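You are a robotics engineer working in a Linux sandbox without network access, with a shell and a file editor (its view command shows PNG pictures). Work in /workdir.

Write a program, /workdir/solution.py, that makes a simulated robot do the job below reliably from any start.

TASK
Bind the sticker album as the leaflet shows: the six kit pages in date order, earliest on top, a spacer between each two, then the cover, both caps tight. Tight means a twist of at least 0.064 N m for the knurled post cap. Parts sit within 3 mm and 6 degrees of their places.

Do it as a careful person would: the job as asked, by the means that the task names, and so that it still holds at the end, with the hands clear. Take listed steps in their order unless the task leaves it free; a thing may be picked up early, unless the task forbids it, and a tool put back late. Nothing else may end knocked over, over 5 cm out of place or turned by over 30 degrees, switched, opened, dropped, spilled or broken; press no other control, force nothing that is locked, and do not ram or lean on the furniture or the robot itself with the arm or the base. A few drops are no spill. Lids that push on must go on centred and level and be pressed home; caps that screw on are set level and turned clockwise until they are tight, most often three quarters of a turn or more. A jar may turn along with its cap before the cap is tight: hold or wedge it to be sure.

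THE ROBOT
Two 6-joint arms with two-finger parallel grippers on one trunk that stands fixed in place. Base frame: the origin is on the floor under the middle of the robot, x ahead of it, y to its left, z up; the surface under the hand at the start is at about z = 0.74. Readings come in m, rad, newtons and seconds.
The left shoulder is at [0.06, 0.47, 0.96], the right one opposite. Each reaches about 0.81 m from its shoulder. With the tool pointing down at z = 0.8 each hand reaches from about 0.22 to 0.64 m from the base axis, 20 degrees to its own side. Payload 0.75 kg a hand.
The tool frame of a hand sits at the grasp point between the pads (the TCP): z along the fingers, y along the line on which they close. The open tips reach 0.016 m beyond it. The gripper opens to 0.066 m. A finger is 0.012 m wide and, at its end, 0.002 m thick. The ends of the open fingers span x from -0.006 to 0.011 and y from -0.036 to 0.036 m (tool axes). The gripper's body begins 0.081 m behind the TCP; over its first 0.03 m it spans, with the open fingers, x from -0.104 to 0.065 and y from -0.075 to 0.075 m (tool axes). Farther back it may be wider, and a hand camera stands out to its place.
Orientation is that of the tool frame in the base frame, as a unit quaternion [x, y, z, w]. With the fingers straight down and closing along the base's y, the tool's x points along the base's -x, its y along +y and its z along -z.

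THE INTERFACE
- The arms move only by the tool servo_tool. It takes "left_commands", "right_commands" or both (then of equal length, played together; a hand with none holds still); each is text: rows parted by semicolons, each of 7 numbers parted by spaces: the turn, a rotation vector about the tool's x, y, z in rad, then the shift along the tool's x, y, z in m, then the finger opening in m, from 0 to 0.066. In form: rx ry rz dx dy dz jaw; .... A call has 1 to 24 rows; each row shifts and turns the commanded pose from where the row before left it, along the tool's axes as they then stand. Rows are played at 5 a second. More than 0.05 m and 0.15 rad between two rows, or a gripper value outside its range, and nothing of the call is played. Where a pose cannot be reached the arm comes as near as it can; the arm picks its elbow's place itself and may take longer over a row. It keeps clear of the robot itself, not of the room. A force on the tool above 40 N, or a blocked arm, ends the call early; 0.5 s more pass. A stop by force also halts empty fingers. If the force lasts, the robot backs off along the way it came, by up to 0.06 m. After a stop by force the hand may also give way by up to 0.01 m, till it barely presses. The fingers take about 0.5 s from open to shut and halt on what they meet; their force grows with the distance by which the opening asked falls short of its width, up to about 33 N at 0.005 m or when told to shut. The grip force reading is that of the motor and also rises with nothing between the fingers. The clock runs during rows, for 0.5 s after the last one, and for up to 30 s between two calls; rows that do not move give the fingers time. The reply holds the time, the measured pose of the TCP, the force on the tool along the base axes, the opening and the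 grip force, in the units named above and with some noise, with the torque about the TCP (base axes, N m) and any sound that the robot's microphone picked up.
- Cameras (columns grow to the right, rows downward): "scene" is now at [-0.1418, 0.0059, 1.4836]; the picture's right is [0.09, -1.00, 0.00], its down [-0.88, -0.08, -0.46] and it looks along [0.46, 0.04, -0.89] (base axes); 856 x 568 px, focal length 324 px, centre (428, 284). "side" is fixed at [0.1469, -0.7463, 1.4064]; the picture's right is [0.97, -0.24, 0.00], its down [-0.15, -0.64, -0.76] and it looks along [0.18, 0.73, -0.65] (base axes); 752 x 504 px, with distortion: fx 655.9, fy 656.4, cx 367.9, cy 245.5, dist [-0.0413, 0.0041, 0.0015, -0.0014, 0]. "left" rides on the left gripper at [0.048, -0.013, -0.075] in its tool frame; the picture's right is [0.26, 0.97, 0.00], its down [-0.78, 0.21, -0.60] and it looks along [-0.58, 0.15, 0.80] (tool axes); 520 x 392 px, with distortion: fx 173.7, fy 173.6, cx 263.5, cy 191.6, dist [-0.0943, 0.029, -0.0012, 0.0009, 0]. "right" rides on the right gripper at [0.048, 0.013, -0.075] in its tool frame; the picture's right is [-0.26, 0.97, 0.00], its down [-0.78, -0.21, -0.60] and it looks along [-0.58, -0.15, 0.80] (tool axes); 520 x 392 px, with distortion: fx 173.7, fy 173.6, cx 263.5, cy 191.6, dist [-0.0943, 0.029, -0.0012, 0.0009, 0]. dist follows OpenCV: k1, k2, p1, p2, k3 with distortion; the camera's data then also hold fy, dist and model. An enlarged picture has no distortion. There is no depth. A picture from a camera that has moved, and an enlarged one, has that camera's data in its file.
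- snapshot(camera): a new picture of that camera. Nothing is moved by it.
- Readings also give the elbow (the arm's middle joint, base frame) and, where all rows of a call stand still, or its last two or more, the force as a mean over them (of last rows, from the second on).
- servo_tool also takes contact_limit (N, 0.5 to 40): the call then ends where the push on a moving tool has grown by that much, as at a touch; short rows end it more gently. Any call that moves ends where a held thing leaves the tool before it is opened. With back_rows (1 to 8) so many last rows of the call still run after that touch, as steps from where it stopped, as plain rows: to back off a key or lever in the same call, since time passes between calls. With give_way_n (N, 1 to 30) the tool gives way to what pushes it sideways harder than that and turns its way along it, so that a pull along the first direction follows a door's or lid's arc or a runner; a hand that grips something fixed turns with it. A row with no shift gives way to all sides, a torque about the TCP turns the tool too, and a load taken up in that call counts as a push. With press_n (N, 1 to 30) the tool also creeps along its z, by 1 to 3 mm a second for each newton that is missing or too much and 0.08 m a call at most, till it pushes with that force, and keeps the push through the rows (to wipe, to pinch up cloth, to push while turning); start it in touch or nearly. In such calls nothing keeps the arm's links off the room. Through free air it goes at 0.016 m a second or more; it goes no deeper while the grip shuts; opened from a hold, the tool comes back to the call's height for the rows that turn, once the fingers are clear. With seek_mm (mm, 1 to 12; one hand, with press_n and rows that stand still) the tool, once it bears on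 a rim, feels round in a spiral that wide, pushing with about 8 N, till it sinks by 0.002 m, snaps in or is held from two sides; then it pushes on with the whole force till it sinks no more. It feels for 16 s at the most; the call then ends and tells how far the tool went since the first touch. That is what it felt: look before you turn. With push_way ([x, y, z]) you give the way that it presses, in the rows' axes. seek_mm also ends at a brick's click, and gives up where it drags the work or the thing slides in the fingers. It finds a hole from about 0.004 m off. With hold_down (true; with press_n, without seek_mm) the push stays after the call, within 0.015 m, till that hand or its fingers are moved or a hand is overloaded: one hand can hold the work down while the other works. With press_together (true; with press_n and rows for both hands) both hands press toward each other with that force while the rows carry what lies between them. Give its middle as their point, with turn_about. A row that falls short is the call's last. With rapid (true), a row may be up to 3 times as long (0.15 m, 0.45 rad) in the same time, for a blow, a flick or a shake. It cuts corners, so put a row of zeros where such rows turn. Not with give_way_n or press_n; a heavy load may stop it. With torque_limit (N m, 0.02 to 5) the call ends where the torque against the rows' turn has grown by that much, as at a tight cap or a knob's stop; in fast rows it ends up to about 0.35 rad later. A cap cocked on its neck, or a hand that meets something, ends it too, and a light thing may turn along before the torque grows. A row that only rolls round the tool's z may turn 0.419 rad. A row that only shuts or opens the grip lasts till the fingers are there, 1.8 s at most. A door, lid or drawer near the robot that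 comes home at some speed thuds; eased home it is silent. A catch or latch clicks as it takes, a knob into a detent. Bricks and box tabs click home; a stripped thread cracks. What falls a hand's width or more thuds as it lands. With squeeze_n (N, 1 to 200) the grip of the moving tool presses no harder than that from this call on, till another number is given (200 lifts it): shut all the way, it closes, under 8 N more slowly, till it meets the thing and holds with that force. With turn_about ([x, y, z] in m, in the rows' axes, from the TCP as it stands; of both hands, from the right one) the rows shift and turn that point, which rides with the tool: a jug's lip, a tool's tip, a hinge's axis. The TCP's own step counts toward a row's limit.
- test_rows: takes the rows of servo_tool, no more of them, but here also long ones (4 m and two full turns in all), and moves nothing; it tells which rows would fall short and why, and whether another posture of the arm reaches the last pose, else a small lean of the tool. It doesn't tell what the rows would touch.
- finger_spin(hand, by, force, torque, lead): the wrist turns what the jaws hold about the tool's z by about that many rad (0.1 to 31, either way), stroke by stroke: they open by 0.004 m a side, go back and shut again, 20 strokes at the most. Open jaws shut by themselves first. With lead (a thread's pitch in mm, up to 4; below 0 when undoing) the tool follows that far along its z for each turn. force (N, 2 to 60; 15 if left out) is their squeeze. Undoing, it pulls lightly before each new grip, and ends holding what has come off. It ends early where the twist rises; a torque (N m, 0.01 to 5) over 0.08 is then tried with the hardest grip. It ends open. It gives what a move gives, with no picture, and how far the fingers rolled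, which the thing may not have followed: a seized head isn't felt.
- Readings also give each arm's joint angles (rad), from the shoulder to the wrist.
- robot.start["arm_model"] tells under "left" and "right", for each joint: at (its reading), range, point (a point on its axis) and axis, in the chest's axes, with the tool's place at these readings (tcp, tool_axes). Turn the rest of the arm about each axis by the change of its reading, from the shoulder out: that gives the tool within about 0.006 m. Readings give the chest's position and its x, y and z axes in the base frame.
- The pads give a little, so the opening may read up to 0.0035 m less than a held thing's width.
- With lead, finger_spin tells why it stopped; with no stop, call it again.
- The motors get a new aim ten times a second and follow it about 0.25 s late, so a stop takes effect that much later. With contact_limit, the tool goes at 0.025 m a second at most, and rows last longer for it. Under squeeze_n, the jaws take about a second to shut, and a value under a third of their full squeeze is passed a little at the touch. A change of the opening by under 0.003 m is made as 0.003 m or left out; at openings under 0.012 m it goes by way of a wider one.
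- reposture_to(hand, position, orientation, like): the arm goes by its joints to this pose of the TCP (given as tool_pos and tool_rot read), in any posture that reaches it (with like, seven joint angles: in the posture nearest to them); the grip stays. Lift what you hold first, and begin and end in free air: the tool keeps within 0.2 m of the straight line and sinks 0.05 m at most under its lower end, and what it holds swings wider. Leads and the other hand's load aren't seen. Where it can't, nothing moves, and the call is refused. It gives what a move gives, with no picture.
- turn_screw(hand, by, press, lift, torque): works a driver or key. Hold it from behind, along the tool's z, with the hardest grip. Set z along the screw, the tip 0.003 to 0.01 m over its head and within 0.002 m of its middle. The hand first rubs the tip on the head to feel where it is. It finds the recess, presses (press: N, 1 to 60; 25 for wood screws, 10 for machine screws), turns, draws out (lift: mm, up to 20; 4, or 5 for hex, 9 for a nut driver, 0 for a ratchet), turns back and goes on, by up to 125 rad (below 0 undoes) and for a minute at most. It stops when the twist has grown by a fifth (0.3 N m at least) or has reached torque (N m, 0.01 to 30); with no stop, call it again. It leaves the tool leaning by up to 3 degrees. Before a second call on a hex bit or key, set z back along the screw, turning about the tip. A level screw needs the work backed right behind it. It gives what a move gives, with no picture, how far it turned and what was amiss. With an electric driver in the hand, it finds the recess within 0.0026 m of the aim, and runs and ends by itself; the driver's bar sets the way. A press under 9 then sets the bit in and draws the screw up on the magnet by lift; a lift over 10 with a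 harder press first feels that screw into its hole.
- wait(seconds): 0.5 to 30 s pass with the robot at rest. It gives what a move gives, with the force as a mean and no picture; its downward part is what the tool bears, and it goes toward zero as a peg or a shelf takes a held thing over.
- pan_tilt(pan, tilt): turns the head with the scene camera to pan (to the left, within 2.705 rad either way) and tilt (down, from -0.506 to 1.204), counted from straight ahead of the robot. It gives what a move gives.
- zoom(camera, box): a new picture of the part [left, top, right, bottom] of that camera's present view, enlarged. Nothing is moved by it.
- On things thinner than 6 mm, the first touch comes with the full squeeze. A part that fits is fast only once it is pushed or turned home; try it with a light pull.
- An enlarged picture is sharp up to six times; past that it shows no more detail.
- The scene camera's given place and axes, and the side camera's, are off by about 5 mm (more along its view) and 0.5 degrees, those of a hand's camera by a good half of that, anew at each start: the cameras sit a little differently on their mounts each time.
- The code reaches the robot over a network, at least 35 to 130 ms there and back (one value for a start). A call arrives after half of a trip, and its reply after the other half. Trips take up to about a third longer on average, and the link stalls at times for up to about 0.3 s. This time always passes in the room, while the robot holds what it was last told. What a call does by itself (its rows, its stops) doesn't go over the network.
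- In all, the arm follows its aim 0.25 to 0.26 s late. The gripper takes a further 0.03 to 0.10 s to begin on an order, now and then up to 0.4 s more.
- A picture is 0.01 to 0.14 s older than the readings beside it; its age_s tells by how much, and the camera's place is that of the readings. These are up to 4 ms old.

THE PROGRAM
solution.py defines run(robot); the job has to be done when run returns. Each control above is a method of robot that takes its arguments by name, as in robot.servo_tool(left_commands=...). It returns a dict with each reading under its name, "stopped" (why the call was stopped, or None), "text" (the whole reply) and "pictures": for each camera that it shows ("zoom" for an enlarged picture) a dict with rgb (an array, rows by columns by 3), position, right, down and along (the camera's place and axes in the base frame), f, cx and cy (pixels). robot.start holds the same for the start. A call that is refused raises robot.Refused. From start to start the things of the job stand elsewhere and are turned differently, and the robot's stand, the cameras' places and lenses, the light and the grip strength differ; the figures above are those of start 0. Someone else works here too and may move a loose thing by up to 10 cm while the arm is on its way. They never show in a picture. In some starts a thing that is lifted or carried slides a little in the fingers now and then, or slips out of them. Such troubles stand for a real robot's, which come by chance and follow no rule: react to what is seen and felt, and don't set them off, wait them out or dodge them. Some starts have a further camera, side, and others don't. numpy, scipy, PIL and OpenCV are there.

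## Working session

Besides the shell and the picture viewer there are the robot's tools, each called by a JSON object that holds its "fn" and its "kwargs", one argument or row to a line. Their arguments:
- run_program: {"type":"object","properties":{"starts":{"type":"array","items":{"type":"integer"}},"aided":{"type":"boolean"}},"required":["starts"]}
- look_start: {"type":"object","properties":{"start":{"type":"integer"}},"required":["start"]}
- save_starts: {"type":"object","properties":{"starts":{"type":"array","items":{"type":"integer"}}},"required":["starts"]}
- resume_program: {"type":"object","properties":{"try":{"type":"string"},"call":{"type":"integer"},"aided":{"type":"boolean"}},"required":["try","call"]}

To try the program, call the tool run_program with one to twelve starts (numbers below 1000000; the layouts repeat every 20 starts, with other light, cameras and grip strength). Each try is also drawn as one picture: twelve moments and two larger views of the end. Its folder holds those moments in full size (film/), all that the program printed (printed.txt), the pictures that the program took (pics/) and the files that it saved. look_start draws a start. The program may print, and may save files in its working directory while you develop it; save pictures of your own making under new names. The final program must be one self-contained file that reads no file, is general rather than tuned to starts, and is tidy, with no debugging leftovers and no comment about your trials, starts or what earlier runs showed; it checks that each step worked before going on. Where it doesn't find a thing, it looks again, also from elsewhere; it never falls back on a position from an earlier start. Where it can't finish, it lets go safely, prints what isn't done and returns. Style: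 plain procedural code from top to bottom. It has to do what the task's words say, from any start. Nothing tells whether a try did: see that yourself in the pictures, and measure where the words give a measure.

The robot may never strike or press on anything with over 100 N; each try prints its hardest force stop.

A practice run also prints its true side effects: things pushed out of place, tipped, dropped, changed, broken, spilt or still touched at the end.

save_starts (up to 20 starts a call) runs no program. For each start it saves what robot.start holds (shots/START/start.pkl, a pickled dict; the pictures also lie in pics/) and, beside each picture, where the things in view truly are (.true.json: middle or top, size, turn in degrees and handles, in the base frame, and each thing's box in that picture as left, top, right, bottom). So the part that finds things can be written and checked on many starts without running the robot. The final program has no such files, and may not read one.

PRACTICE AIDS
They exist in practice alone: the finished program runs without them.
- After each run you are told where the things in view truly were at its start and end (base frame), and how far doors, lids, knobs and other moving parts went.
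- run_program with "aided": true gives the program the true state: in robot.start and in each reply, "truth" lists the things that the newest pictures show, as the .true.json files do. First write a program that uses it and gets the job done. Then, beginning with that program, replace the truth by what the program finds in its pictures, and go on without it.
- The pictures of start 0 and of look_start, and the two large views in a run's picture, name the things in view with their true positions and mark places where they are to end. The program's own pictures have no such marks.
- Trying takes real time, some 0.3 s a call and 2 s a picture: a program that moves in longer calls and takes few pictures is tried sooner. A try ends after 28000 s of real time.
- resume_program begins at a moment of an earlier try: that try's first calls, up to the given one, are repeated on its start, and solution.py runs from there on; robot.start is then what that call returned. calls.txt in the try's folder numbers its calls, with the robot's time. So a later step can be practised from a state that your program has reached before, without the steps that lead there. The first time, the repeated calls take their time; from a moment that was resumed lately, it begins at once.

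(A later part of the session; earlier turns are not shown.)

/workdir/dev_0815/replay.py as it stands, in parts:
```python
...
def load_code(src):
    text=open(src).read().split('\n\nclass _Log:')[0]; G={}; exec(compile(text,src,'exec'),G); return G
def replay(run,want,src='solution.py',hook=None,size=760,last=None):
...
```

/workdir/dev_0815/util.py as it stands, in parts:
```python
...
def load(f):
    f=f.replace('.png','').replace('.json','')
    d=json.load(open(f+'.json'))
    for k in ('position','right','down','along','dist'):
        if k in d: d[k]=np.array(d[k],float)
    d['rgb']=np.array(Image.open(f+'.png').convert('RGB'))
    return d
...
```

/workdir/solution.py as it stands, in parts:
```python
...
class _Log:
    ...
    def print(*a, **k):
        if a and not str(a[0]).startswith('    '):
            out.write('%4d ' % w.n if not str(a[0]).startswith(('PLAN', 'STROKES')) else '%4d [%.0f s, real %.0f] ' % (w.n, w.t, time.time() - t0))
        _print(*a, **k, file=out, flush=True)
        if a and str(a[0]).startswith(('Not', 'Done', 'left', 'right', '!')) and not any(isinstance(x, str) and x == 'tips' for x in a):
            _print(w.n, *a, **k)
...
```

```bash
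cd /workdir; cat dev/plan_test.py; cat dev/main.py; cat dev/g_stack.py; diff dev_0815/f_plan.py dev/f_plan.py
```

```text
import sys,pickle,time,json; sys.path.insert(0,'dev')
import replay,util; G=replay.load_code('solution.py'); globals().update(G)
def make(k):
    st=pickle.load(open('shots/%d/start.pkl'%k,'rb')); t=json.load(open('shots/%d/pics/000_scene.true.json'%k))
    t=t if isinstance(t,list) else t.get('things',t)
    bx,by=[x for x in t if 'board' in x['name']][0]['centre'][:2]
    import os; dx,dy=eval(os.environ.get('SHIFT','0,0')); bx+=dx; by+=dy
    W={n:flat(bx+.129,by+y,.757) for n,y in zip(['brown','green','red','orange','purple','blue','cover'],[.308,.22,.132,.044,-.22,-.308,-.132])}
    for i,y in enumerate([.3,.21,.12,-.21,-.3]): W['spacer %d'%i]=flat(bx-.1,by+y,.757)
    job=dict(arms=[make_arm(st,n) for n in('left','right')],board=flat(bx,by,.749),back=flat(bx+.129,by-.044,.749),bound={},risers=list(W.items()))
    for i,x in enumerate([x for x in t if 'cap' in x['name']]): W['cap %d'%i]=flat(x['centre'][0]+dx,x['centre'][1]+dy,.749)
    for a in job['arms']: a['misses']={'take':0,'thread':0}
    job['parts']=W; return job
if __name__=='__main__':
  for k in map(int,sys.argv[1:]):
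    job=make(k); out=[]; G['print']=lambda *a: out.append(' '.join(str(x) for x in a[1:]).replace('array','').replace('direct','').replace('cost ','c').replace('pitch ','p').replace('spacer ','s').replace('left','L').replace('right','R'))
    def bind(job,wanted,goal):
        for _ in range(3):
            names=[n for n in job['parts'] if n.split()[0]==wanted]
            try: name,arm,T,grip,target,direct=plan_carry(job,names,goal)
            except Unfinished as e: out.append('!!!'+str(e)); return
            if direct: del job['parts'][name]; job['bound'][name if name in PAGES else name+' b']=goal; return
            job['parts'][name]=target
    t=time.time(); [bind(job,*s) for s in zip(G['ORDER'],G['places'](job))]; print(k,job['board'][:2,3],'%.1fs'%(time.time()-t),' | '.join(out))


# ---------------------------------------------------------------- the job

LATEST_FIRST = sorted(PAGES, key=lambda name: PAGES[name][0], reverse=True)
ORDER = [name for page in LATEST_FIRST for name in (page, "spacer")][:-1] + ["cover", "cap", "cap"]


def places(job):
    """Where each part of ORDER is to end. A spacer lies on a page's 1 mm hinge strip; the two are 4 mm thick together."""
    levels = [3 + 4 * number + strip for number in range(len(PAGES)) for strip in (0, 1)][:-1] + [3 + 4 * len(PAGES)]
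    return [raised(job["back"], level * MM) for level in levels] + [job["back"] @ flat(0, y, CAP_SEAT) for y in (HOLE_Y, -HOLE_Y)]


def named(job, wanted):
    return [name for name in job["parts"] if name.split()[0] == wanted]


def in_place(job, arm, name, goal):
    """See that a part which has left the hand is on the posts. If it is neither at its place nor lies about, it hangs."""
    if kind_of(name) == "cap":
        return cap_on_post(job, arm, goal)
    others = len(named(job, name))
    for attempt in range(5):
        if seated(job, name, goal):
            return True
        survey(job)
        if attempt == 2:
            search(job, name)
        if len(named(job, name)) > others:
            return False
        press_down(job, name, goal)
    raise Unfinished("the %s is not at its place on the posts and does not lie about either" % name)


def bind(job, wanted, goal):
    """Bring one part to its place on the posts, starting afresh from a look at the board after any other trip."""
    for arm in job["arms"]:
        arm["misses"] = {"take": 0, "thread": 0}
    for _ in range(12):
        try:
            if not named(job, wanted):
                search(job, wanted)
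            arm = named(job, wanted) and carry(job, named(job, wanted), goal)
            if arm and in_place(job, arm, wanted, goal):
                job["bound"][wanted if wanted in (*PAGES, "cover") else "%s bound %d" % (wanted, len(job["bound"]))] = goal
                return
        except (Setback, job["robot"].Refused) as trouble:
            print("Trying again:", trouble)
            clear_hands(job)
        survey(job)
    raise Unfinished("the %s could not be put on the posts" % wanted)


def tighten(job):
    """Screw both caps down, first the one nearer to a shoulder, since the fingers may have to lean over it for the other.

    The album hides the mat from the hands' cameras here, so they steer by the cover's label too.
    """
    job["marks"].append(moved_edges(job["bound"]["cover"], EDGES["cover"]))
    heights = [screw_down(job, seat) for seat in sorted(places(job)[-2:], key=lambda seat: -abs(seat[1, 3]))]
    if any(height and abs(height - CAP_SEAT) > 0.0018 for height in heights):
        raise Unfinished("a cap is hard to turn but has not gone down to its seat")


def run(robot):
    job = {"robot": robot, "arms": [make_arm(robot.start, name) for name in ("left", "right")],
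           "bound": {}, "parts": {}, "risers": [], "wide": {}}
    try:
        for arm in job["arms"]:
            park(job, arm)
            find_fingertips(job, arm)
        views = find_board(job)
        job["parts"] = find_parts(job, views, job["scene"])
        for name, goal in zip(ORDER, places(job)):
            bind(job, name, goal)
            print("On the posts:", name)
        tighten(job)
        print("Done: the album is bound.")
    except (Unfinished, Setback, robot.Refused) as trouble:
        print("Stopped:", trouble)
        print("Not done:", ", ".join(["putting on " + name for name in ORDER[len(job["bound"]):]] + ["tightening the caps"]))
    try:
        clear_hands(job)
    except (Setback, robot.Refused) as trouble:
        print("Not done: parking the arms, because", trouble)


# ---------------------------------------------------------------- pages, spacers and cover

SQUEEZE = 14
CARRY_Z = MAT_Z + POST_TOP + 0.022
TIP_CORNERS = np.array([[-0.005, 0, 0], [0.005, 0, 0]])
CLOSE_BOX = {"page": (-112, 12, -30, 30), "spacer": (-16, 16, -36, 36), "crosswise": (-36, 36, -16, 16),
             "cover": (-65, 12, -34, 34), "cap": (-16, 16, -16, 16)}


def lowest_tip(tips):
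    return apply(tips, TIP_CORNERS)[:, 2].min()


def held_pose(arm):
    return tips_of(arm) @ arm["grip"]


def rise(job, arm, z=CARRY_Z):
    here = tips_of(arm)
    if here[2, 3] < z - 0.005:
        move(job, arm, at_height(here, z), step=0.015)


def go_over(job, arm, tips, opening=OPEN):
    """Clear the way, and bring the open hand over a pose, at a height that passes all on the board."""
    for other in job["arms"]:
        if other is not arm:
            park(job, other)
    rise(job, arm)
    arm["jaw"] = opening
    move(job, arm, at_height(tips, CARRY_Z + (0.015 if arm["known"] else 0.035)))


def sure_look(job, arm):
    """Look; if the board isn't made out, look again from higher up."""
    for _ in range(3):
        if look(job, arm):
            return
        move(job, arm, raised(tips_of(arm), 0.02))
    raise Setback("the %s hand's camera does not find the board" % arm["name"])


def close_views(job, arm, name, T):
    """The last picture of the hand's camera, and an enlarged one of the part at T."""
    points = np.vstack([corners(CLOSE_BOX[kind_of(name)], z) for z in (0, OUTLINE[kind_of(name)][4])]) * MM
    return [job["wide"][arm["name"]], zoom(job, arm["name"], apply(inv(camera_of(arm)) @ T, points))]


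def find_lying(job, arm, name, T, spread):
    """The pose of a part that should lie about at T, seen with the hand's camera, or None.

    The scene camera may have misjudged its distance, so it is also sought along that camera's line of sight.
    """
    sure_look(job, arm)
    ray, pivot = T[:3, 3] - job["scene"][:3, 3], (inv(T) @ tips_of(arm))[0, 3] * (name in PAGES)
    fits = []
    for height in np.array([0, -4, 4, -8, 8, 12, 16]) * MM:
        guess = nudged(T, np.r_[ray * height / ray[2], 0, 0, 0])
        if not fits or (guess[2, 3] > MAT_Z - 0.003 and fits[-1][1] < 0.8):
            fits.append(fit_near(close_views(job, arm, name, guess), camera_of(arm), name, guess, spread, pivot))
            print("  lying", name, "%.2f" % fits[-1][1], (gap(fits[-1][0], T) / UNITS).round(1), height)  #dbg
    U, share = max(fits, key=lambda fit: fit[1])
    return U if share > 0.7 else None


def inspect(job, name):
    """Look at a stray spacer from a safe height, since it may lie on or against other things."""
    _, k, T, cost = min(ways_to_take(job, name, job["parts"][name]), key=lambda way: way[3].min())
    arm = job["arms"][k]
    if cost.min() < np.inf:
        go_over(job, arm, flat(*T[:3, 3], yaw_of(T)) @ grips(name)[0][cost.argmin()])
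        sure_look(job, arm)
        points = np.vstack([corners((-0.026, 0.022, -0.04, 0.04), z) for z in (0, 0.03)])
        view = zoom(job, arm["name"], apply(inv(camera_of(arm)) @ flat(*T[:2, 3], MAT_Z, yaw_of(T)), points))
        U, share = fit_stray(job, view, camera_of(arm), T)
        print("INSPECT", name, "%.2f" % share, ((inv(job["board"]) @ U)[:3, 3] / MM).round(1), (rotvec(inv(job["board"]) @ U) / DEG).round(1))  #dbg
        job.setdefault("shots", []).append((job["wide"][arm["name"]], view, camera_of(arm), T, U, share))  #dbg
        if share > 0.6:
            job["parts"][name] = raised(U, 0.0002 * on_riser(U))


def check_grip(job, arm):
    """Look, and see how the held part sits in the fingers. Gives how it has shifted, or None if it isn't seen there."""
    look(job, arm)
    name, T = arm["held"], held_pose(arm)
    U, share = fit_near(close_views(job, arm, name, T), camera_of(arm), name, T,
                        (0.004, 0.0003, 0.002, *((0.5 * DEG, DEG) if kind_of(name) == "cap" else (2 * DEG, 6 * DEG)), 0.7 * DEG), inv(arm["grip"])[0, 3])
    print("  grip %.2f" % share, (gap(U, T) / UNITS).round(1))  #dbg
    if share < 0.55:
        return None
    arm["grip"] = inv(tips_of(arm)) @ U
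    return gap(U, T)


def let_go(job, arm):
    arm["held"] = None
    set_jaw(job, arm, min(arm["width"] + 0.014, OPEN))
    rise(job, arm)


def clear_hands(job):
    for arm in job["arms"]:
        if arm["held"] or not arm["parked"]:
            let_go(job, arm)
        park(job, arm)


def sink(job, arm, tips, step=0.004, slack=0.001):
    """Go down to a pose, and on for as long as friction keeps the hand above it."""
    stop = move(job, arm, tips, step=step)
    extra = 0.0
    for _ in range(3):
        short = tips_of(arm)[2, 3] - tips[2, 3]
        if stop or short < slack or arm["force"][2] > 7:
            break
        extra += short
        stop = move(job, arm, raised(tips, -extra), step=0.01)
    print("  sunk", (gap(tips_of(arm), tips) / UNITS).round(1), "extra %.1f" % (extra / MM), arm["force"])  #dbg
    return stop


def grip_pose(job, name, T, grip):
    """The fingertips' pose on a lying part: a little below its underside, or else on what lies under it."""
    tips = T @ grip
    floor = min(floor_under(job, name, T, grip[None])[0], tips[2, 3] + 0.001)
    return tips if kind_of(name) == "cap" else raised(tips, max(tips[2, 3] - 0.004, floor + 0.0003) - lowest_tip(tips))


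def take(job, arm, name, T, grip):
    """Pick a part up by its side edges. False if it wasn't there or didn't come up."""
    width = 2 * OUTLINE[kind_of(name)][3] * MM
    go_over(job, arm, T @ grip, min(width + 0.016, OPEN))
    sure_look(job, arm)
    for attempt in range(5):
        tips = T @ grip
        top = max(tips[2, 3], floor_under(job, name, T, grip[None], 4)[0] - 0.003)
        stop = settle(job, arm, raised(tips, top + (0.013 if attempt == 0 else 0.009) - lowest_tip(tips)))
        T = None if stop else find_lying(job, arm, name, T, (0.004, 0.004, 0.003, 2 * DEG, 2 * DEG, 3 * DEG))
        if T is None:
            break
        if tilt_of(T) < 3 * DEG:
            T = flat(*T[:2, 3], apply(T, (grip[0, 3], 0, 0))[2], yaw_of(T))
        miss = gap(tips_of(arm), T @ grip)
        print("  over", (miss / UNITS).round(1))  #dbg
        if np.linalg.norm(miss[:2]) < 0.002 and abs(miss[5]) < 1.5 * DEG:
            break
    else:
        T = None
    if T is None or floor_under(job, name, T, grip[None], 0)[0] > (T @ grip)[2, 3] + 0.004:
        rise(job, arm)
        return False
    tips = grip_pose(job, name, T, grip)
    sink(job, arm, tips)
    set_jaw(job, arm, 0.0, squeeze_n=200 if kind_of(name) == "cap" else SQUEEZE)
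    print("  width %.1f" % (arm["width"] / MM))  #dbg
    if abs(arm["width"] - width + 0.001) > 0.003:
        let_go(job, arm)
        return False
    seen = inv(tips_of(arm)) @ T
    arm["held"], arm["grip"] = name, pose(seen[:3, 3] * (1, 0, 1), (0, rotvec(seen[:3, :3] @ DOWN)[1], 0)) @ pose(turn=DOWN)
    del job["parts"][name.removeprefix("crosswise ")]
    if move(job, arm, raised(tips_of(arm), 0.016), step=0.008) or check_grip(job, arm) is None:
        sink(job, arm, raised(tips, 0.002))
        let_go(job, arm)
        return False
    return True


def lowest_point(name):
    return -0.003 if name == "cover" else 0.0


def hover(name):
    """How high a part is lined up over the posts. A cap needs more room: the thread holds it from the first touch."""
    return POST_TOP - lowest_point(name) + (0.0055 if kind_of(name) == "cap" else 0.003)


def lost(arm):
    return arm["width"] < 2 * OUTLINE[kind_of(arm["held"])][3] * MM - 0.006


def bring(job, arm, T, trust):
    """Settle the held part at a pose. False if the hand was stopped, or would have no room as the part sits in the fingers."""
    tips = T @ inv(arm["grip"])
    return strain(job, arm, tips[None])[0] < np.inf and not settle(job, arm, tips, trust)


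def line_up(job, arm, posts):
    """Bring the held part's holes to just over the posts."""
    over = raised(posts, hover(arm["held"]))
    for attempt in range(12):
        if not bring(job, arm, over, max(1 / (attempt + 2), 0.25)):
            return False
        for looked in (False, True):
            miss = gap(held_pose(arm), over)
            error = np.hypot(abs(miss[0]) + HOLE_Y * abs(miss[5]), miss[1])
            print("  lined", looked, (miss / UNITS).round(1))  #dbg
            if error > 0.0005 + 0.0001 * attempt or abs(miss[2]) > 0.0017 + 0.0001 * attempt or abs(miss[4]) > 3 * DEG:
                break
            if looked:
                return True
            if check_grip(job, arm) is None:
                return False
    return False


def lower(job, arm, T):
    """Bring the held part a few millimetres down toward T with no joint turning back, which friction would make inexact."""
    here, way = held_pose(arm), np.where(arm["way"] < 0, -1, 1)
    tool, J = forward(arm, arm["q"])
    J[:3] += np.cross(J[3:].T, here[:3, 3] - tool[:3, 3]).T
    weight = np.array([1, 1, 0.5, 0.02, 0.02, 0.03])
    step = way * nnls(np.vstack([weight[:, None] * J * way, 0.01 * np.eye(6)]), np.r_[weight * gap(T, here), np.zeros(6)])[0]
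    step_to(job, arm, arm["q"] + step)


def thread(job, arm, posts):
    """Bring the held part's holes down over the posts, tapping anew while a rim rests on a post's tip."""
    low, is_cap = lowest_point(arm["held"]), kind_of(arm["held"]) == "cap"
    over = at_height(posts, CARRY_Z + 0.004)
    if move(job, arm, at_height(held_pose(arm), over[2, 3]) @ inv(arm["grip"]), over @ inv(arm["grip"])):
        return False
    if check_grip(job, arm) is None:
        return False
    for tap in range(8):
        if not bring(job, arm, raised(posts, hover(arm["held"]) + 0.007), 0.8 if tap == 0 else 0.3):
            return False
        if (tap == 0 and check_grip(job, arm) is None) or not line_up(job, arm, posts):
            return False
        grip = arm["grip"]
        for depth, enough in ((0.0055, 0.002), (0.010, 0.0015)) if is_cap else ((0.0045, 0.0035), (0.0065, 0.0025)):
            lower(job, arm, raised(posts, POST_TOP - depth - low) @ inv(grip) @ arm["grip"])
            hand = gap(held_pose(arm), posts)  #dbg
            shift = None if lost(arm) else check_grip(job, arm)
            if shift is None:
                return False
            short = held_pose(arm)[2, 3] + low - posts[2, 3] - POST_TOP
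            print("TAP", arm["held"], tap, depth, (hand / UNITS).round(1), (gap(held_pose(arm), posts) / UNITS).round(1), arm["force"])  #dbg
            if short < -enough:
                return True
            if not is_cap and abs(shift[4]) > 1.5 * DEG and short > -0.0015:
                break
    return False


def set_down(job, arm, place, grip):
    """Lower the held part onto a place. One that has swung far in the fingers is left to flatten as it lands."""
    def target():
        tips = place @ inv(arm["grip"])
        if strain(job, arm, tips[None])[0] == np.inf:
            tips = place @ grip
        return raised(tips, max(MAT_Z + 0.0015 - lowest_tip(tips), 0.001))

    rise(job, arm)
    move(job, arm, at_height(target(), CARRY_Z))
    for clearance in (0.012, 0.006):
        if lost(arm):
            return
        check_grip(job, arm)
        settle(job, arm, raised(target(), clearance))
    sink(job, arm, target(), slack=0.0015)


def carry(job, names, goal):
    """Make one trip with one of these parts, a stray one first. Gives the arm if the part may now be on the posts."""
    for name in strays(job, names)[:1]:
        names = [name]
        inspect(job, name)
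    name, arm, T, grip, target, direct = plan_carry(job, names, goal)
    try:
        if not take(job, arm, name, T, grip):
            arm["misses"]["take"] += 0.4
            return None
    except Setback:
        arm["misses"]["take"] += 1
        raise
    try:
        threaded = direct and thread(job, arm, at_height(target, MAT_Z))
    except Setback:
        threaded = False
    arm["misses"]["thread"] += direct and not threaded
    gone = threaded or lost(arm)
    try:
        if not gone:
            set_down(job, arm, T if direct else target, grip)
    except Setback:
        gone = True
    let_go(job, arm)
    return arm if gone else None


def seated(job, name, goal):
    """Whether the scene camera shows the part at its place in the album."""
    for arm in job["arms"]:
        park(job, arm)
    view = zoom(job, "scene", apply(inv(job["scene"]) @ job["back"], corners((-0.19, 0.08, -0.06, 0.06), 0.01)))
    T, _, share = fit_flat_part([view], job["scene"], kind_of(name), goal, [0.0007, 0.002, 0.003, 0.03, 0.02, 0.03])
    miss = gap(over_posts(job, job["scene"], T), inv(job["back"]) @ goal)
    print("SEATED", name, "%.2f" % share, (miss / UNITS).round(1))  #dbg
    return share > 0.6 and abs(miss[1]) < 0.0025 and abs(miss[2]) < 0.002 and abs(miss[5]) < 4 * DEG


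def press_down(job, name, goal):
    """Push a part that hangs on the posts down. The fingertips pass outside the posts and so meet its higher end first."""
    level = goal @ flat(-0.003, 0, 0.001 if name in PAGES else 0.003)
    poses = np.array([level @ pose(turn=leaning(0, pitch * DEG)) @ flat(-0.005, 0, 0) for pitch in range(12, 49, 3)])
    arm = min(job["arms"], key=lambda arm: strain(job, arm, poses, True).min())
    tips = poses[strain(job, arm, poses, True).argmin()]
    go_over(job, arm, tips, 2 * HOLE_Y + 0.010)
    for clearance in (0.014, 0.007):
        sure_look(job, arm)
        settle(job, arm, at_height(tips, MAT_Z + POST_TOP + clearance))
    sure_look(job, arm)
    for z in np.linspace(MAT_Z + POST_TOP - 0.004, tips[2, 3] - 0.003, 5):
        if move(job, arm, at_height(tips, z), step=0.003) or arm["force"][2] > 10:
            break
        print("  pressed", (gap(tips_of(arm), tips) / UNITS).round(1), arm["force"])  #dbg
    rise(job, arm)
7c7
< GRIP_PLACES = {"spacer": (0, -3), "page": (-70, -85, -100, -115), "cover": (-65, -80, -95, -110)}
---
> GRIP_PLACES = {"spacer": (0, -3), "crosswise": (0, -8, 8), "page": (-70, -85, -100, -115), "cover": (-65, -80, -95, -110)}
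61,62c61,62
<     for other, U in lying(job):
<         if other != name:
---
>     for other, U in lying(job) + fixtures(job):
>         if not name.endswith(other):
70c70
<     """For each grip: much if something is in the fingers' way, some if leaning fingertips can't get below a thin part."""
---
>     """For each grip: much if something is in the fingers' way, some if they can't get below a thin part or stand at two heights."""
73c73,74
<     return 40.0 * (room < -0.002) + lean ** 2 * (room < 0.003) * (kind_of(name) != "cap")
---
>     uneven = min(abs(T[2, 1]) * OUTLINE[kind_of(name)][3] / 0.7, 6)
>     return 40.0 * (room < -0.002) + (lean ** 2 * (room < 0.003) + uneven ** 2) * (kind_of(name) != "cap")
80c81
<     return sorted([T, T @ flat(0, 0, 0, np.pi)], key=lambda U: -U[0, 0]) if kind_of(name) == "spacer" else [T]
---
>     return sorted([T, T @ flat(0, 0, 0, np.pi)], key=lambda U: -U[0, 0]) if kind_of(name) in ("spacer", "crosswise") else [T]
104a106,125
> def strays(job, names):
>     """Those of these parts that are spacers and lie on no riser."""
>     return [name for name in names if kind_of(name) == "spacer" and not on_riser(job["parts"][name])]
> 
> 
> def ways_to_take(job, name, T):
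>     """(name, which arm, the part's pose, what each grip costs) for each arm and each side from which it may come."""
>     poses, awkward = grips(name)
>     return [(name, k, U, awkward + grip_strain(job, arm, U, poses) + cramping(job, name, U, poses) + 8 * arm["misses"]["take"])
>             for U in faces(name, T) for k, arm in enumerate(job["arms"])]
> 
> 
> def crosswise_moves(job, name, places):
>     """Ways to take a spacer by its long edges to one of these free places, each a (cost, pose)."""
>     name, quarter, T = "crosswise " + name, flat(0, 0, 0, np.pi / 2), job["parts"][name]
>     starts = ways_to_take(job, name, T @ quarter)
>     return [(onward + cost + there, name, k, U, target) for onward, place in sorted(places, key=lambda place: place[0])[:25]
>             for _, j, target, there in ways_to_take(job, name, place @ quarter) for _, k, U, cost in starts if j == k]
> 
> 
112,113c133
<     starts = [(name, k, T, awkward + grip_strain(job, arm, T, poses) + cramping(job, name, T, poses) + 8 * arm["misses"]["take"])
<               for name in names for T in faces(name, job["parts"][name]) for k, arm in enumerate(arms)]
---
>     starts = [way for name in names for way in ways_to_take(job, name, job["parts"][name])]
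117a138
>         free = []
122a144,146
>             free += [(onward + 4, place)] * (owner is None)
>         if strays(job, names):
>             options += crosswise_moves(job, names[0], free)
126c150
<     grip = poses[cost.argmin()]
---
>     grip = grips(name)[0][cost.argmin()]
```

```bash
cd /workdir; cat tmp/hv2.py; cat tmp/t6.py; cat dev/replay.py; cat dev/build.sh; ls runs/044_start3118
```

```text
import sys,glob,pickle,time; sys.path.insert(0,'/workdir/tmp'); sys.path.insert(0,'/workdir/dev'); import t6, numpy as np, replay, util, cv2
G=t6.G; B=t6.B; G['print']=print
run='043_start2023'; F=replay.Fake(run); L={e[0]:e for e in F.L}
job=pickle.load(open('tmp/job2023.pkl','rb'))
job['arms']=[G['make_arm'](F.start,n) for n in ('left','right')]
def setarm(arm,c):
    cc=max(k for k in L if k<c and 'left_tool_pos' in L[k][3]); G['note_readings'](arm,L[cc][3])
for arm in job['arms']:
    c=min(k for k in L if L[k][1]=='snapshot' and L[k][2]['camera']==arm['name']); setarm(arm,c)
    arm['mount']=G['inv'](arm['read'])@G['view_of'](util.load(F.files[c]))['read']; arm['misses']={'take':0,'thread':0}
T0=job['parts']['spacer 0']; data=[]
for c in (573,603):
    arm=job['arms'][L[c][2]['camera']=='right']; setarm(arm,c); job['robot']=B.R([F.files[c]]*2); G['look'](job,arm); G['look'](job,arm)
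    view=G['view_of'](util.load(F.files[c+2])); t=time.time()
    U,share=G['fit_stray'](job,view,G['camera_of'](arm),T0)
    print(c,'%.2f'%share,((G['inv'](job['board'])@U)[:3,3]*1000).round(1),(G['rotvec'](G['inv'](job['board'])@U)*57.3).round(1),'%.1fs'%(time.time()-t))
job['parts']['spacer 0']=U; job.pop('robot'); pickle.dump(job,open('tmp/job2023b.pkl','wb'))
t=time.time(); G['plan_carry'](job,['spacer 0'],G['places'](job)[9]); print(time.time()-t)
import sys,time; sys.path.insert(0,'/workdir/dev'); sys.argv=['x','solution.py']; import board_test as B, numpy as np, util, cv2
G=B.G
def survey(run,first,later,bound=()):
    d=f'runs/{run}/pics/'
    job={'robot':B.R([d+x+'.png' for x in first+later]),'wide':{},'bound':{},'risers':[],'arms':[]}
    v=G['find_board'](job); job['parts']=G['find_parts'](job,v,job['scene']); P0=dict(job['parts'])
    for n,T in zip(bound,G['places'](job)): job['bound'][n]=T
    while job['robot'].fs:
        f=job['robot'].fs[0][-12:]; t=time.time(); G['survey'](job); t=time.time()-t
        print(run,f,len(job['parts']),'%.1fs'%t,[(n,((G['inv'](job['back'])@T)[:3,3]*1000).round().tolist(),(G['rotvec'](G['inv'](job['back'])@T)*57.3).round().tolist()) for n,T in job['parts'].items() if not any(G['kind_of'](m)==G['kind_of'](n) and np.linalg.norm(G['centre_of'](n,T)-G['centre_of'](n,U))<0.003 for m,U in P0.items())],flush=True)
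    return job
if __name__=='__main__':
    m=G['matches']
    def mm(image,name,size,count):
        r=m(image,name,size,count)
        if name=='red': print('   ',[(round(float(s),2),*(G['centre_of']('red',T)[:2]*1000).round().astype(int).tolist(),round(G['yaw_of'](T)*57.3)) for s,T in r if abs(G['centre_of']('red',T)[1]+0.05)<0.04])
        return r
    G['matches']=mm
    survey('039_start2004',['016_scene','017_zoom','018_zoom'],['086_zoom','087_zoom','200_zoom','201_zoom','226_zoom','227_zoom'][0:0]+['086_zoom','087_zoom','200_zoom','201_zoom','226_zoom','227_zoom'])
    survey('037_start58',['016_scene','017_zoom','018_zoom'],['631_zoom','632_zoom'][:0]+sys.argv[2:]+[f[-12:-4] for f in sorted(__import__('glob').glob('runs/037_start58/pics/63[01]_zoom.png'))],['green','spacer 1','purple','spacer 3','orange','spacer 5','brown','spacer 7'])
"""replay.py RUN pics(comma) [source]: feed a logged run to the code; draw the last fit on the given pictures."""
import sys,pickle,glob,os,io,contextlib; sys.path.insert(0,'/workdir/dev'); os.chdir('/workdir')
import util, numpy as np, cv2
class End(BaseException): pass
class Fake:
    class Refused(Exception): pass
    def __init__(s,run,last=10**9):
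        s.start,L=pickle.load(open(f'runs/{run}/log.pkl','rb')); s.L=[e for e in L if e[1]!='note']; s.i=0; s.last=last
        fs=util.piclist(run); s.files={}
        if os.path.exists(f'runs/{run}/pics/000_left.png'): s.start['pictures']={n:util.load(f'runs/{run}/pics/000_{n}.png') for n in ('left','right','scene')}
        else: fs=fs[len(fs)-sum(e[1] in('snapshot','zoom') for e in s.L):]
        for e in s.L:
            if e[1] in('snapshot','zoom') and fs: s.files[e[0]]=fs.pop(0)
        s.num=0
    def note(s,*a): pass
    def __getattr__(s,name):
        def g(**kw):
            j=s.i
            while j<len(s.L) and s.L[j][1]!=name: j+=1
            if j>=len(s.L): raise End()
            if j!=s.i: print('!! skipped',j-s.i,'calls to reach',name)
            e=s.L[j]; s.i=j+1; r=dict(e[3]); r['pictures']={}
            if e[0] in s.files:
                f=s.files[e[0]]; s.num=int(os.path.basename(f).split('_')[0])
                if s.num>s.last: raise End()
                p=util.load(f); p['num']=s.num; r['pictures']={'zoom' if name=='zoom' else kw['camera']:p}
            return r
        return g
def load_code(src):
    text=open(src).read().split('\n\nclass _Log:')[0]; G={}; exec(compile(text,src,'exec'),G); return G
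def replay(run,want,src='solution.py',hook=None,size=760,last=None):
    G=load_code(src); draws={}
    view_of,fit_edges=G['view_of'],G['fit_edges']
    def vo(p): v=view_of(p); v['num']=p.get('num',0); return v
    def fe(views,edges,T,*a,**k):
        out=fit_edges(views,edges,T,*a,**k)
        for v in views:
            if v.get('num') in want:
                k=size/v['rgb'].shape[1]
                if v['num'] not in draws: draws[v['num']]=cv2.resize(v['rgb'].astype(np.uint8),None,fx=k,fy=k,interpolation=cv2.INTER_CUBIC); cv2.putText(draws[v['num']],str(v['num']),(5,20),0,.7,(255,255,0),2)
                im=draws[v['num']]
                for e,s,f in zip(edges,out[2],out[3]):
                    if s:
                        a,b=((G['project'](v,G['apply'](out[0],[e[:3]-e[3:6],e[:3]+e[3:6]]))+.5)*k*16-8).round().astype(int)
                        if abs(np.r_[a,b]).max()<40000: cv2.line(im,tuple(a),tuple(b),(0,255,0) if f else (255,0,0),1,cv2.LINE_AA,4)
        return out
    G['view_of'],G['fit_edges']=vo,fe
    if hook: hook(G)
    try: G['run'](Fake(run,last or (max(want) if want else 10**9)))
    except End: pass
    return draws
if __name__=='__main__':
    want=[int(x) for x in sys.argv[2].split(',')] if len(sys.argv)>2 and sys.argv[2]!='-' else []
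    d=replay(sys.argv[1],want,*sys.argv[3:4])
    if d: util.sheet([d[k] for k in want if k in d],2,'tmp/a.png')
#!/bin/bash
# usage: build.sh main_file [nolog]
cd /workdir
cat dev/a_geom.py dev/b_vis.py dev/c_arm.py dev/d_look.py dev/[e-h]_*.py $1 > tmp/all.py
if [ -z "$2" ]; then cat tmp/all.py dev/dbg.py dev/logwrap.py > solution.py; else grep -v '#dbg$' tmp/all.py > solution.py; fi
python3 -m py_compile solution.py && wc -l solution.py
calls.txt
debug.txt
film
film.png
job.pkl
log.pkl
pics
printed.txt
solution.py
```

```bash
cd /workdir; cat > tmp/p18.py <<'E'
import sys,pickle,time; sys.path.insert(0,'dev')
import replay,util,numpy as np
job=pickle.load(open('runs/044_start3118/job.pkl','rb'))
for src in ('solution.py','runs/043_start2018/solution.py'):
    G=replay.load_code(src); print(src)
    names=[n for n in job['parts'] if n.startswith('spacer')]
    for a in job['arms']: a['misses']={'take':0,'thread':0}
    for z in (3,4,8,12,20):
      for bound in ({}, {'green':G['raised'](job['back'],(z-1)*.001)}):
        job['bound']=bound
        goal=G['raised'](job['back'],z*.001)
        poses,awk=G['grips']('spacer')
        ends=[min((awk+G['grip_strain'](job,arm,U,poses,True)).min() for U in G['faces']('spacer',goal)) for arm in job['arms']]
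        print(z,bool(bound),ends,job['back'][:3,3])
        try: G['plan_carry'](job,names,goal)
        except Exception as e: print('  ',e)
E
python3 tmp/p18.py; grep PLAN runs/043_start2018/debug.txt; sed -n 1,80p dev/a_geom.py
```

```text
solution.py
3 False [np.float64(inf), np.float64(inf)] [0.62 0.02 0.75]
   the spacer 0 lies out of reach
3 True [np.float64(inf), np.float64(inf)] [0.62 0.02 0.75]
   the spacer 0 lies out of reach
4 False [np.float64(inf), np.float64(inf)] [0.62 0.02 0.75]
   the spacer 0 lies out of reach
4 True [np.float64(inf), np.float64(inf)] [0.62 0.02 0.75]
   the spacer 0 lies out of reach
8 False [np.float64(inf), np.float64(inf)] [0.62 0.02 0.75]
   the spacer 0 lies out of reach
8 True [np.float64(inf), np.float64(inf)] [0.62 0.02 0.75]
   the spacer 0 lies out of reach
12 False [np.float64(inf), np.float64(inf)] [0.62 0.02 0.75]
   the spacer 0 lies out of reach
12 True [np.float64(inf), np.float64(inf)] [0.62 0.02 0.75]
   the spacer 0 lies out of reach
20 False [np.float64(inf), np.float64(inf)] [0.62 0.02 0.75]
   the spacer 0 lies out of reach
20 True [np.float64(inf), np.float64(inf)] [0.62 0.02 0.75]
   the spacer 0 lies out of reach
runs/043_start2018/solution.py
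3 False [np.float64(inf), np.float64(inf)] [0.62 0.02 0.75]
   the spacer 0 lies out of reach
3 True [np.float64(inf), np.float64(inf)] [0.62 0.02 0.75]
   the spacer 0 lies out of reach
4 False [np.float64(inf), np.float64(inf)] [0.62 0.02 0.75]
   the spacer 0 lies out of reach
4 True [np.float64(inf), np.float64(inf)] [0.62 0.02 0.75]
   the spacer 0 lies out of reach
8 False [np.float64(inf), np.float64(inf)] [0.62 0.02 0.75]
   the spacer 0 lies out of reach
8 True [np.float64(inf), np.float64(inf)] [0.62 0.02 0.75]
   the spacer 0 lies out of reach
12 False [np.float64(inf), np.float64(inf)] [0.62 0.02 0.75]
   the spacer 0 lies out of reach
12 True [np.float64(inf), np.float64(inf)] [0.62 0.02 0.75]
   the spacer 0 lies out of reach
20 False [np.float64(inf), np.float64(inf)] [0.62 0.02 0.75]
   the spacer 0 lies out of reach
20 True [np.float64(inf), np.float64(inf)] [0.62 0.02 0.75]
   the spacer 0 lies out of reach
  16 [13 s, real 46] PLAN green left cost 3.3 x -100 pitch 24 direct yaws 0 -0 d 570
  57 [65 s, real 132] PLAN spacer 0 right cost 26.7 x 0 pitch 9 (array([-0.1 , -0.21,  0.01]), -20)
  87 [99 s, real 210] PLAN spacer 0 left cost 18.7 x -3 pitch 48 direct yaws -20 -0 d 586
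 150 [176 s, real 352] PLAN purple right cost 13.9 x -70 pitch 12 (array([-0.04, -0.13,  0.  ]), 0)
 168 [200 s, real 406] PLAN purple right cost 14.9 x -100 pitch 9 (array([-0.04, -0.13,  0.  ]), 0)
 209 [253 s, real 509] PLAN purple left cost 2.5 x -85 pitch 27 direct yaws -0 -0 d 572
 242 [298 s, real 579] PLAN spacer 0 right cost 24.9 x 0 pitch 9 (array([-0.1 , -0.21,  0.01]), -20)
 277 [335 s, real 654] PLAN spacer 0 left cost 16.9 x -3 pitch 48 direct yaws -20 -0 d 585
 326 [399 s, real 765] PLAN orange left cost 2.3 x -85 pitch 27 direct yaws -0 -0 d 573
 371 [443 s, real 840] PLAN spacer 1 left cost 24.8 x 0 pitch 9 (array([-0.1 ,  0.12,  0.01]), 30)
 406 [480 s, real 923] PLAN spacer 0 left cost 16.3 x -3 pitch 48 direct yaws 30 -0 d 585
 466 [553 s, real 1055] PLAN brown left cost 4.1 x -115 pitch 18 direct yaws 0 -0 d 574
 486 [573 s, real 1130] PLAN brown left cost 8.8 x -115 pitch 18 direct yaws 6 -0 d 574
 536 [643 s, real 1227] PLAN spacer 1 left cost 24.4 x 0 pitch 6 (array([-0.1 ,  0.12,  0.01]), 30)
 571 [680 s, real 1314] PLAN spacer 0 left cost 16.1 x -3 pitch 48 direct yaws 30 -0 d 585
 626 [750 s, real 1435] PLAN blue right cost 13.9 x -70 pitch 9 (array([-0.04, -0.13,  0.  ]), 0)
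 656 [783 s, real 1501] PLAN blue left cost 2.6 x -85 pitch 27 direct yaws -0 -0 d 572
 707 [842 s, real 1616] PLAN spacer 0 left cost 24.1 x 0 pitch 9 (array([-0.1 ,  0.12,  0.01]), 30)
 742 [880 s, real 1695] PLAN spacer 0 left cost 15.8 x -3 pitch 48 direct yaws 30 -0 d 585
 788 [940 s, real 1816] PLAN red left cost 2.5 x -100 pitch 24 direct yaws 0 -0 d 570
 828 [981 s, real 1891] PLAN cover right cost 16.2 x -80 pitch 27 (array([-0.05, -0.13,  0.  ]), 0)
 858 [1015 s, real 1969] PLAN cover left cost 2.9 x -80 pitch 30 direct yaws 0 -0 d 569
 906 [1072 s, real 2061] PLAN cap 1 left cost 4.0 x 3 pitch 36 direct yaws 0 -30 d 571
 954 [1118 s, real 2184] PLAN cap 0 left cost 6.3 x 4 pitch 45 direct yaws 15 -30 d 570
"""Bind the sticker album: pages and spacers onto the posts, then the cover, then both caps.

Poses are 4 x 4 matrices in the base frame, lengths are in metres. The frame of a flat part
lies on its underside, midway between its two holes, with x toward the hinge end. The fingers
close along a part's y; a "crosswise" spacer has that frame turned by a quarter.
"""
import cv2
import numpy as np
from scipy.linalg import block_diag
from scipy.ndimage import gaussian_filter1d
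from scipy.optimize import linear_sum_assignment, nnls
from scipy.spatial.transform import Rotation

MM = 0.001
DEG = np.pi / 180

# The kit: each page's date (month, day), colour and the place of its index tab.
PAGES = {
    "red": ((8, 29), (190, 55, 52), 23.3 * MM),
    "blue": ((9, 5), (50, 92, 185), 14.0 * MM),
    "brown": ((9, 26), (115, 75, 45), 4.6 * MM),
    "orange": ((10, 17), (230, 128, 42), -4.6 * MM),
    "purple": ((10, 24), (122, 72, 165), -14.0 * MM),
    "green": ((12, 5), (72, 150, 70), -23.3 * MM),
}
WHITE, BLACK, MAT, WOOD, YELLOW = (230, 226, 220), (60, 58, 60), (68, 86, 114), (195, 165, 115), (235, 190, 50)
PANELS = [(-41.0, -16.8, -23.9, 23.9), (-76.2, -46.7, -22.2, 22.2),
          (-110.15, -80.7, -22.2, 22.2), (-144.25, -114.9, -22.2, 22.2)]
COVER_LABEL = (-50.1, -23.85, -23.05, 23.05)
FLOWERS = [(-70.5, 14.5, 9.0, 4.0), (-87.5, -12.5, 13.0, 6.5), (-122.5, 8.0, 19.5, 9.5)]
STOPS = [(-161, -137, 29.5, 35.9), (-161, -137, -35.9, -29.5), (-21, 3, 29.5, 35.9), (-21, 3, -35.9, -29.5),
         (-177.3, -169.6, -20, 20), (11.4, 18.4, -20, 20)]
MAT_Z = 0.749                    # top of the board
MAT_HALF = (0.160, 0.360)
JIG_ON_MAT = (0.129, -0.044)     # where the stops put the middle between the posts
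LEAFLET_X = 0.190                # the leaflet's foot, from the middle of the mat
HOLE_Y = 19 * MM
POST_TOP = 40 * MM               # above the board
RISER = 8 * MM
RISER_BLOCKS = {"page": (-34, -129), "cover": (-34, -129), "spacer": (0,)}      # mm along the part that lies on them
CAP_RADIUS, CAP_HEIGHT = 8 * MM, 13.5 * MM


# ---------------------------------------------------------------- poses

def rot(vector):
    return Rotation.from_rotvec(vector).as_matrix()


def rotvec(matrix):
    return Rotation.from_matrix(matrix[:3, :3]).as_rotvec()


def pose(position=(0, 0, 0), turn=(0, 0, 0)):
    T = np.eye(4)
    T[:3, :3] = rot(turn) if np.ndim(turn) == 1 else turn
    T[:3, 3] = position
    return T


def flat(x, y, z, yaw=0.0):
    return pose((x, y, z), (0, 0, yaw))


def inv(T):
    return pose(-T[:3, :3].T @ T[:3, 3], T[:3, :3].T)


def apply(T, points):
    return np.asarray(points, float) @ T[:3, :3].T + T[:3, 3]


def yaw_of(T):
    return np.arctan2(T[1, 0], T[0, 0])


def tilt_of(T):
    return np.arccos(np.clip(T[2, 2], -1, 1))
```

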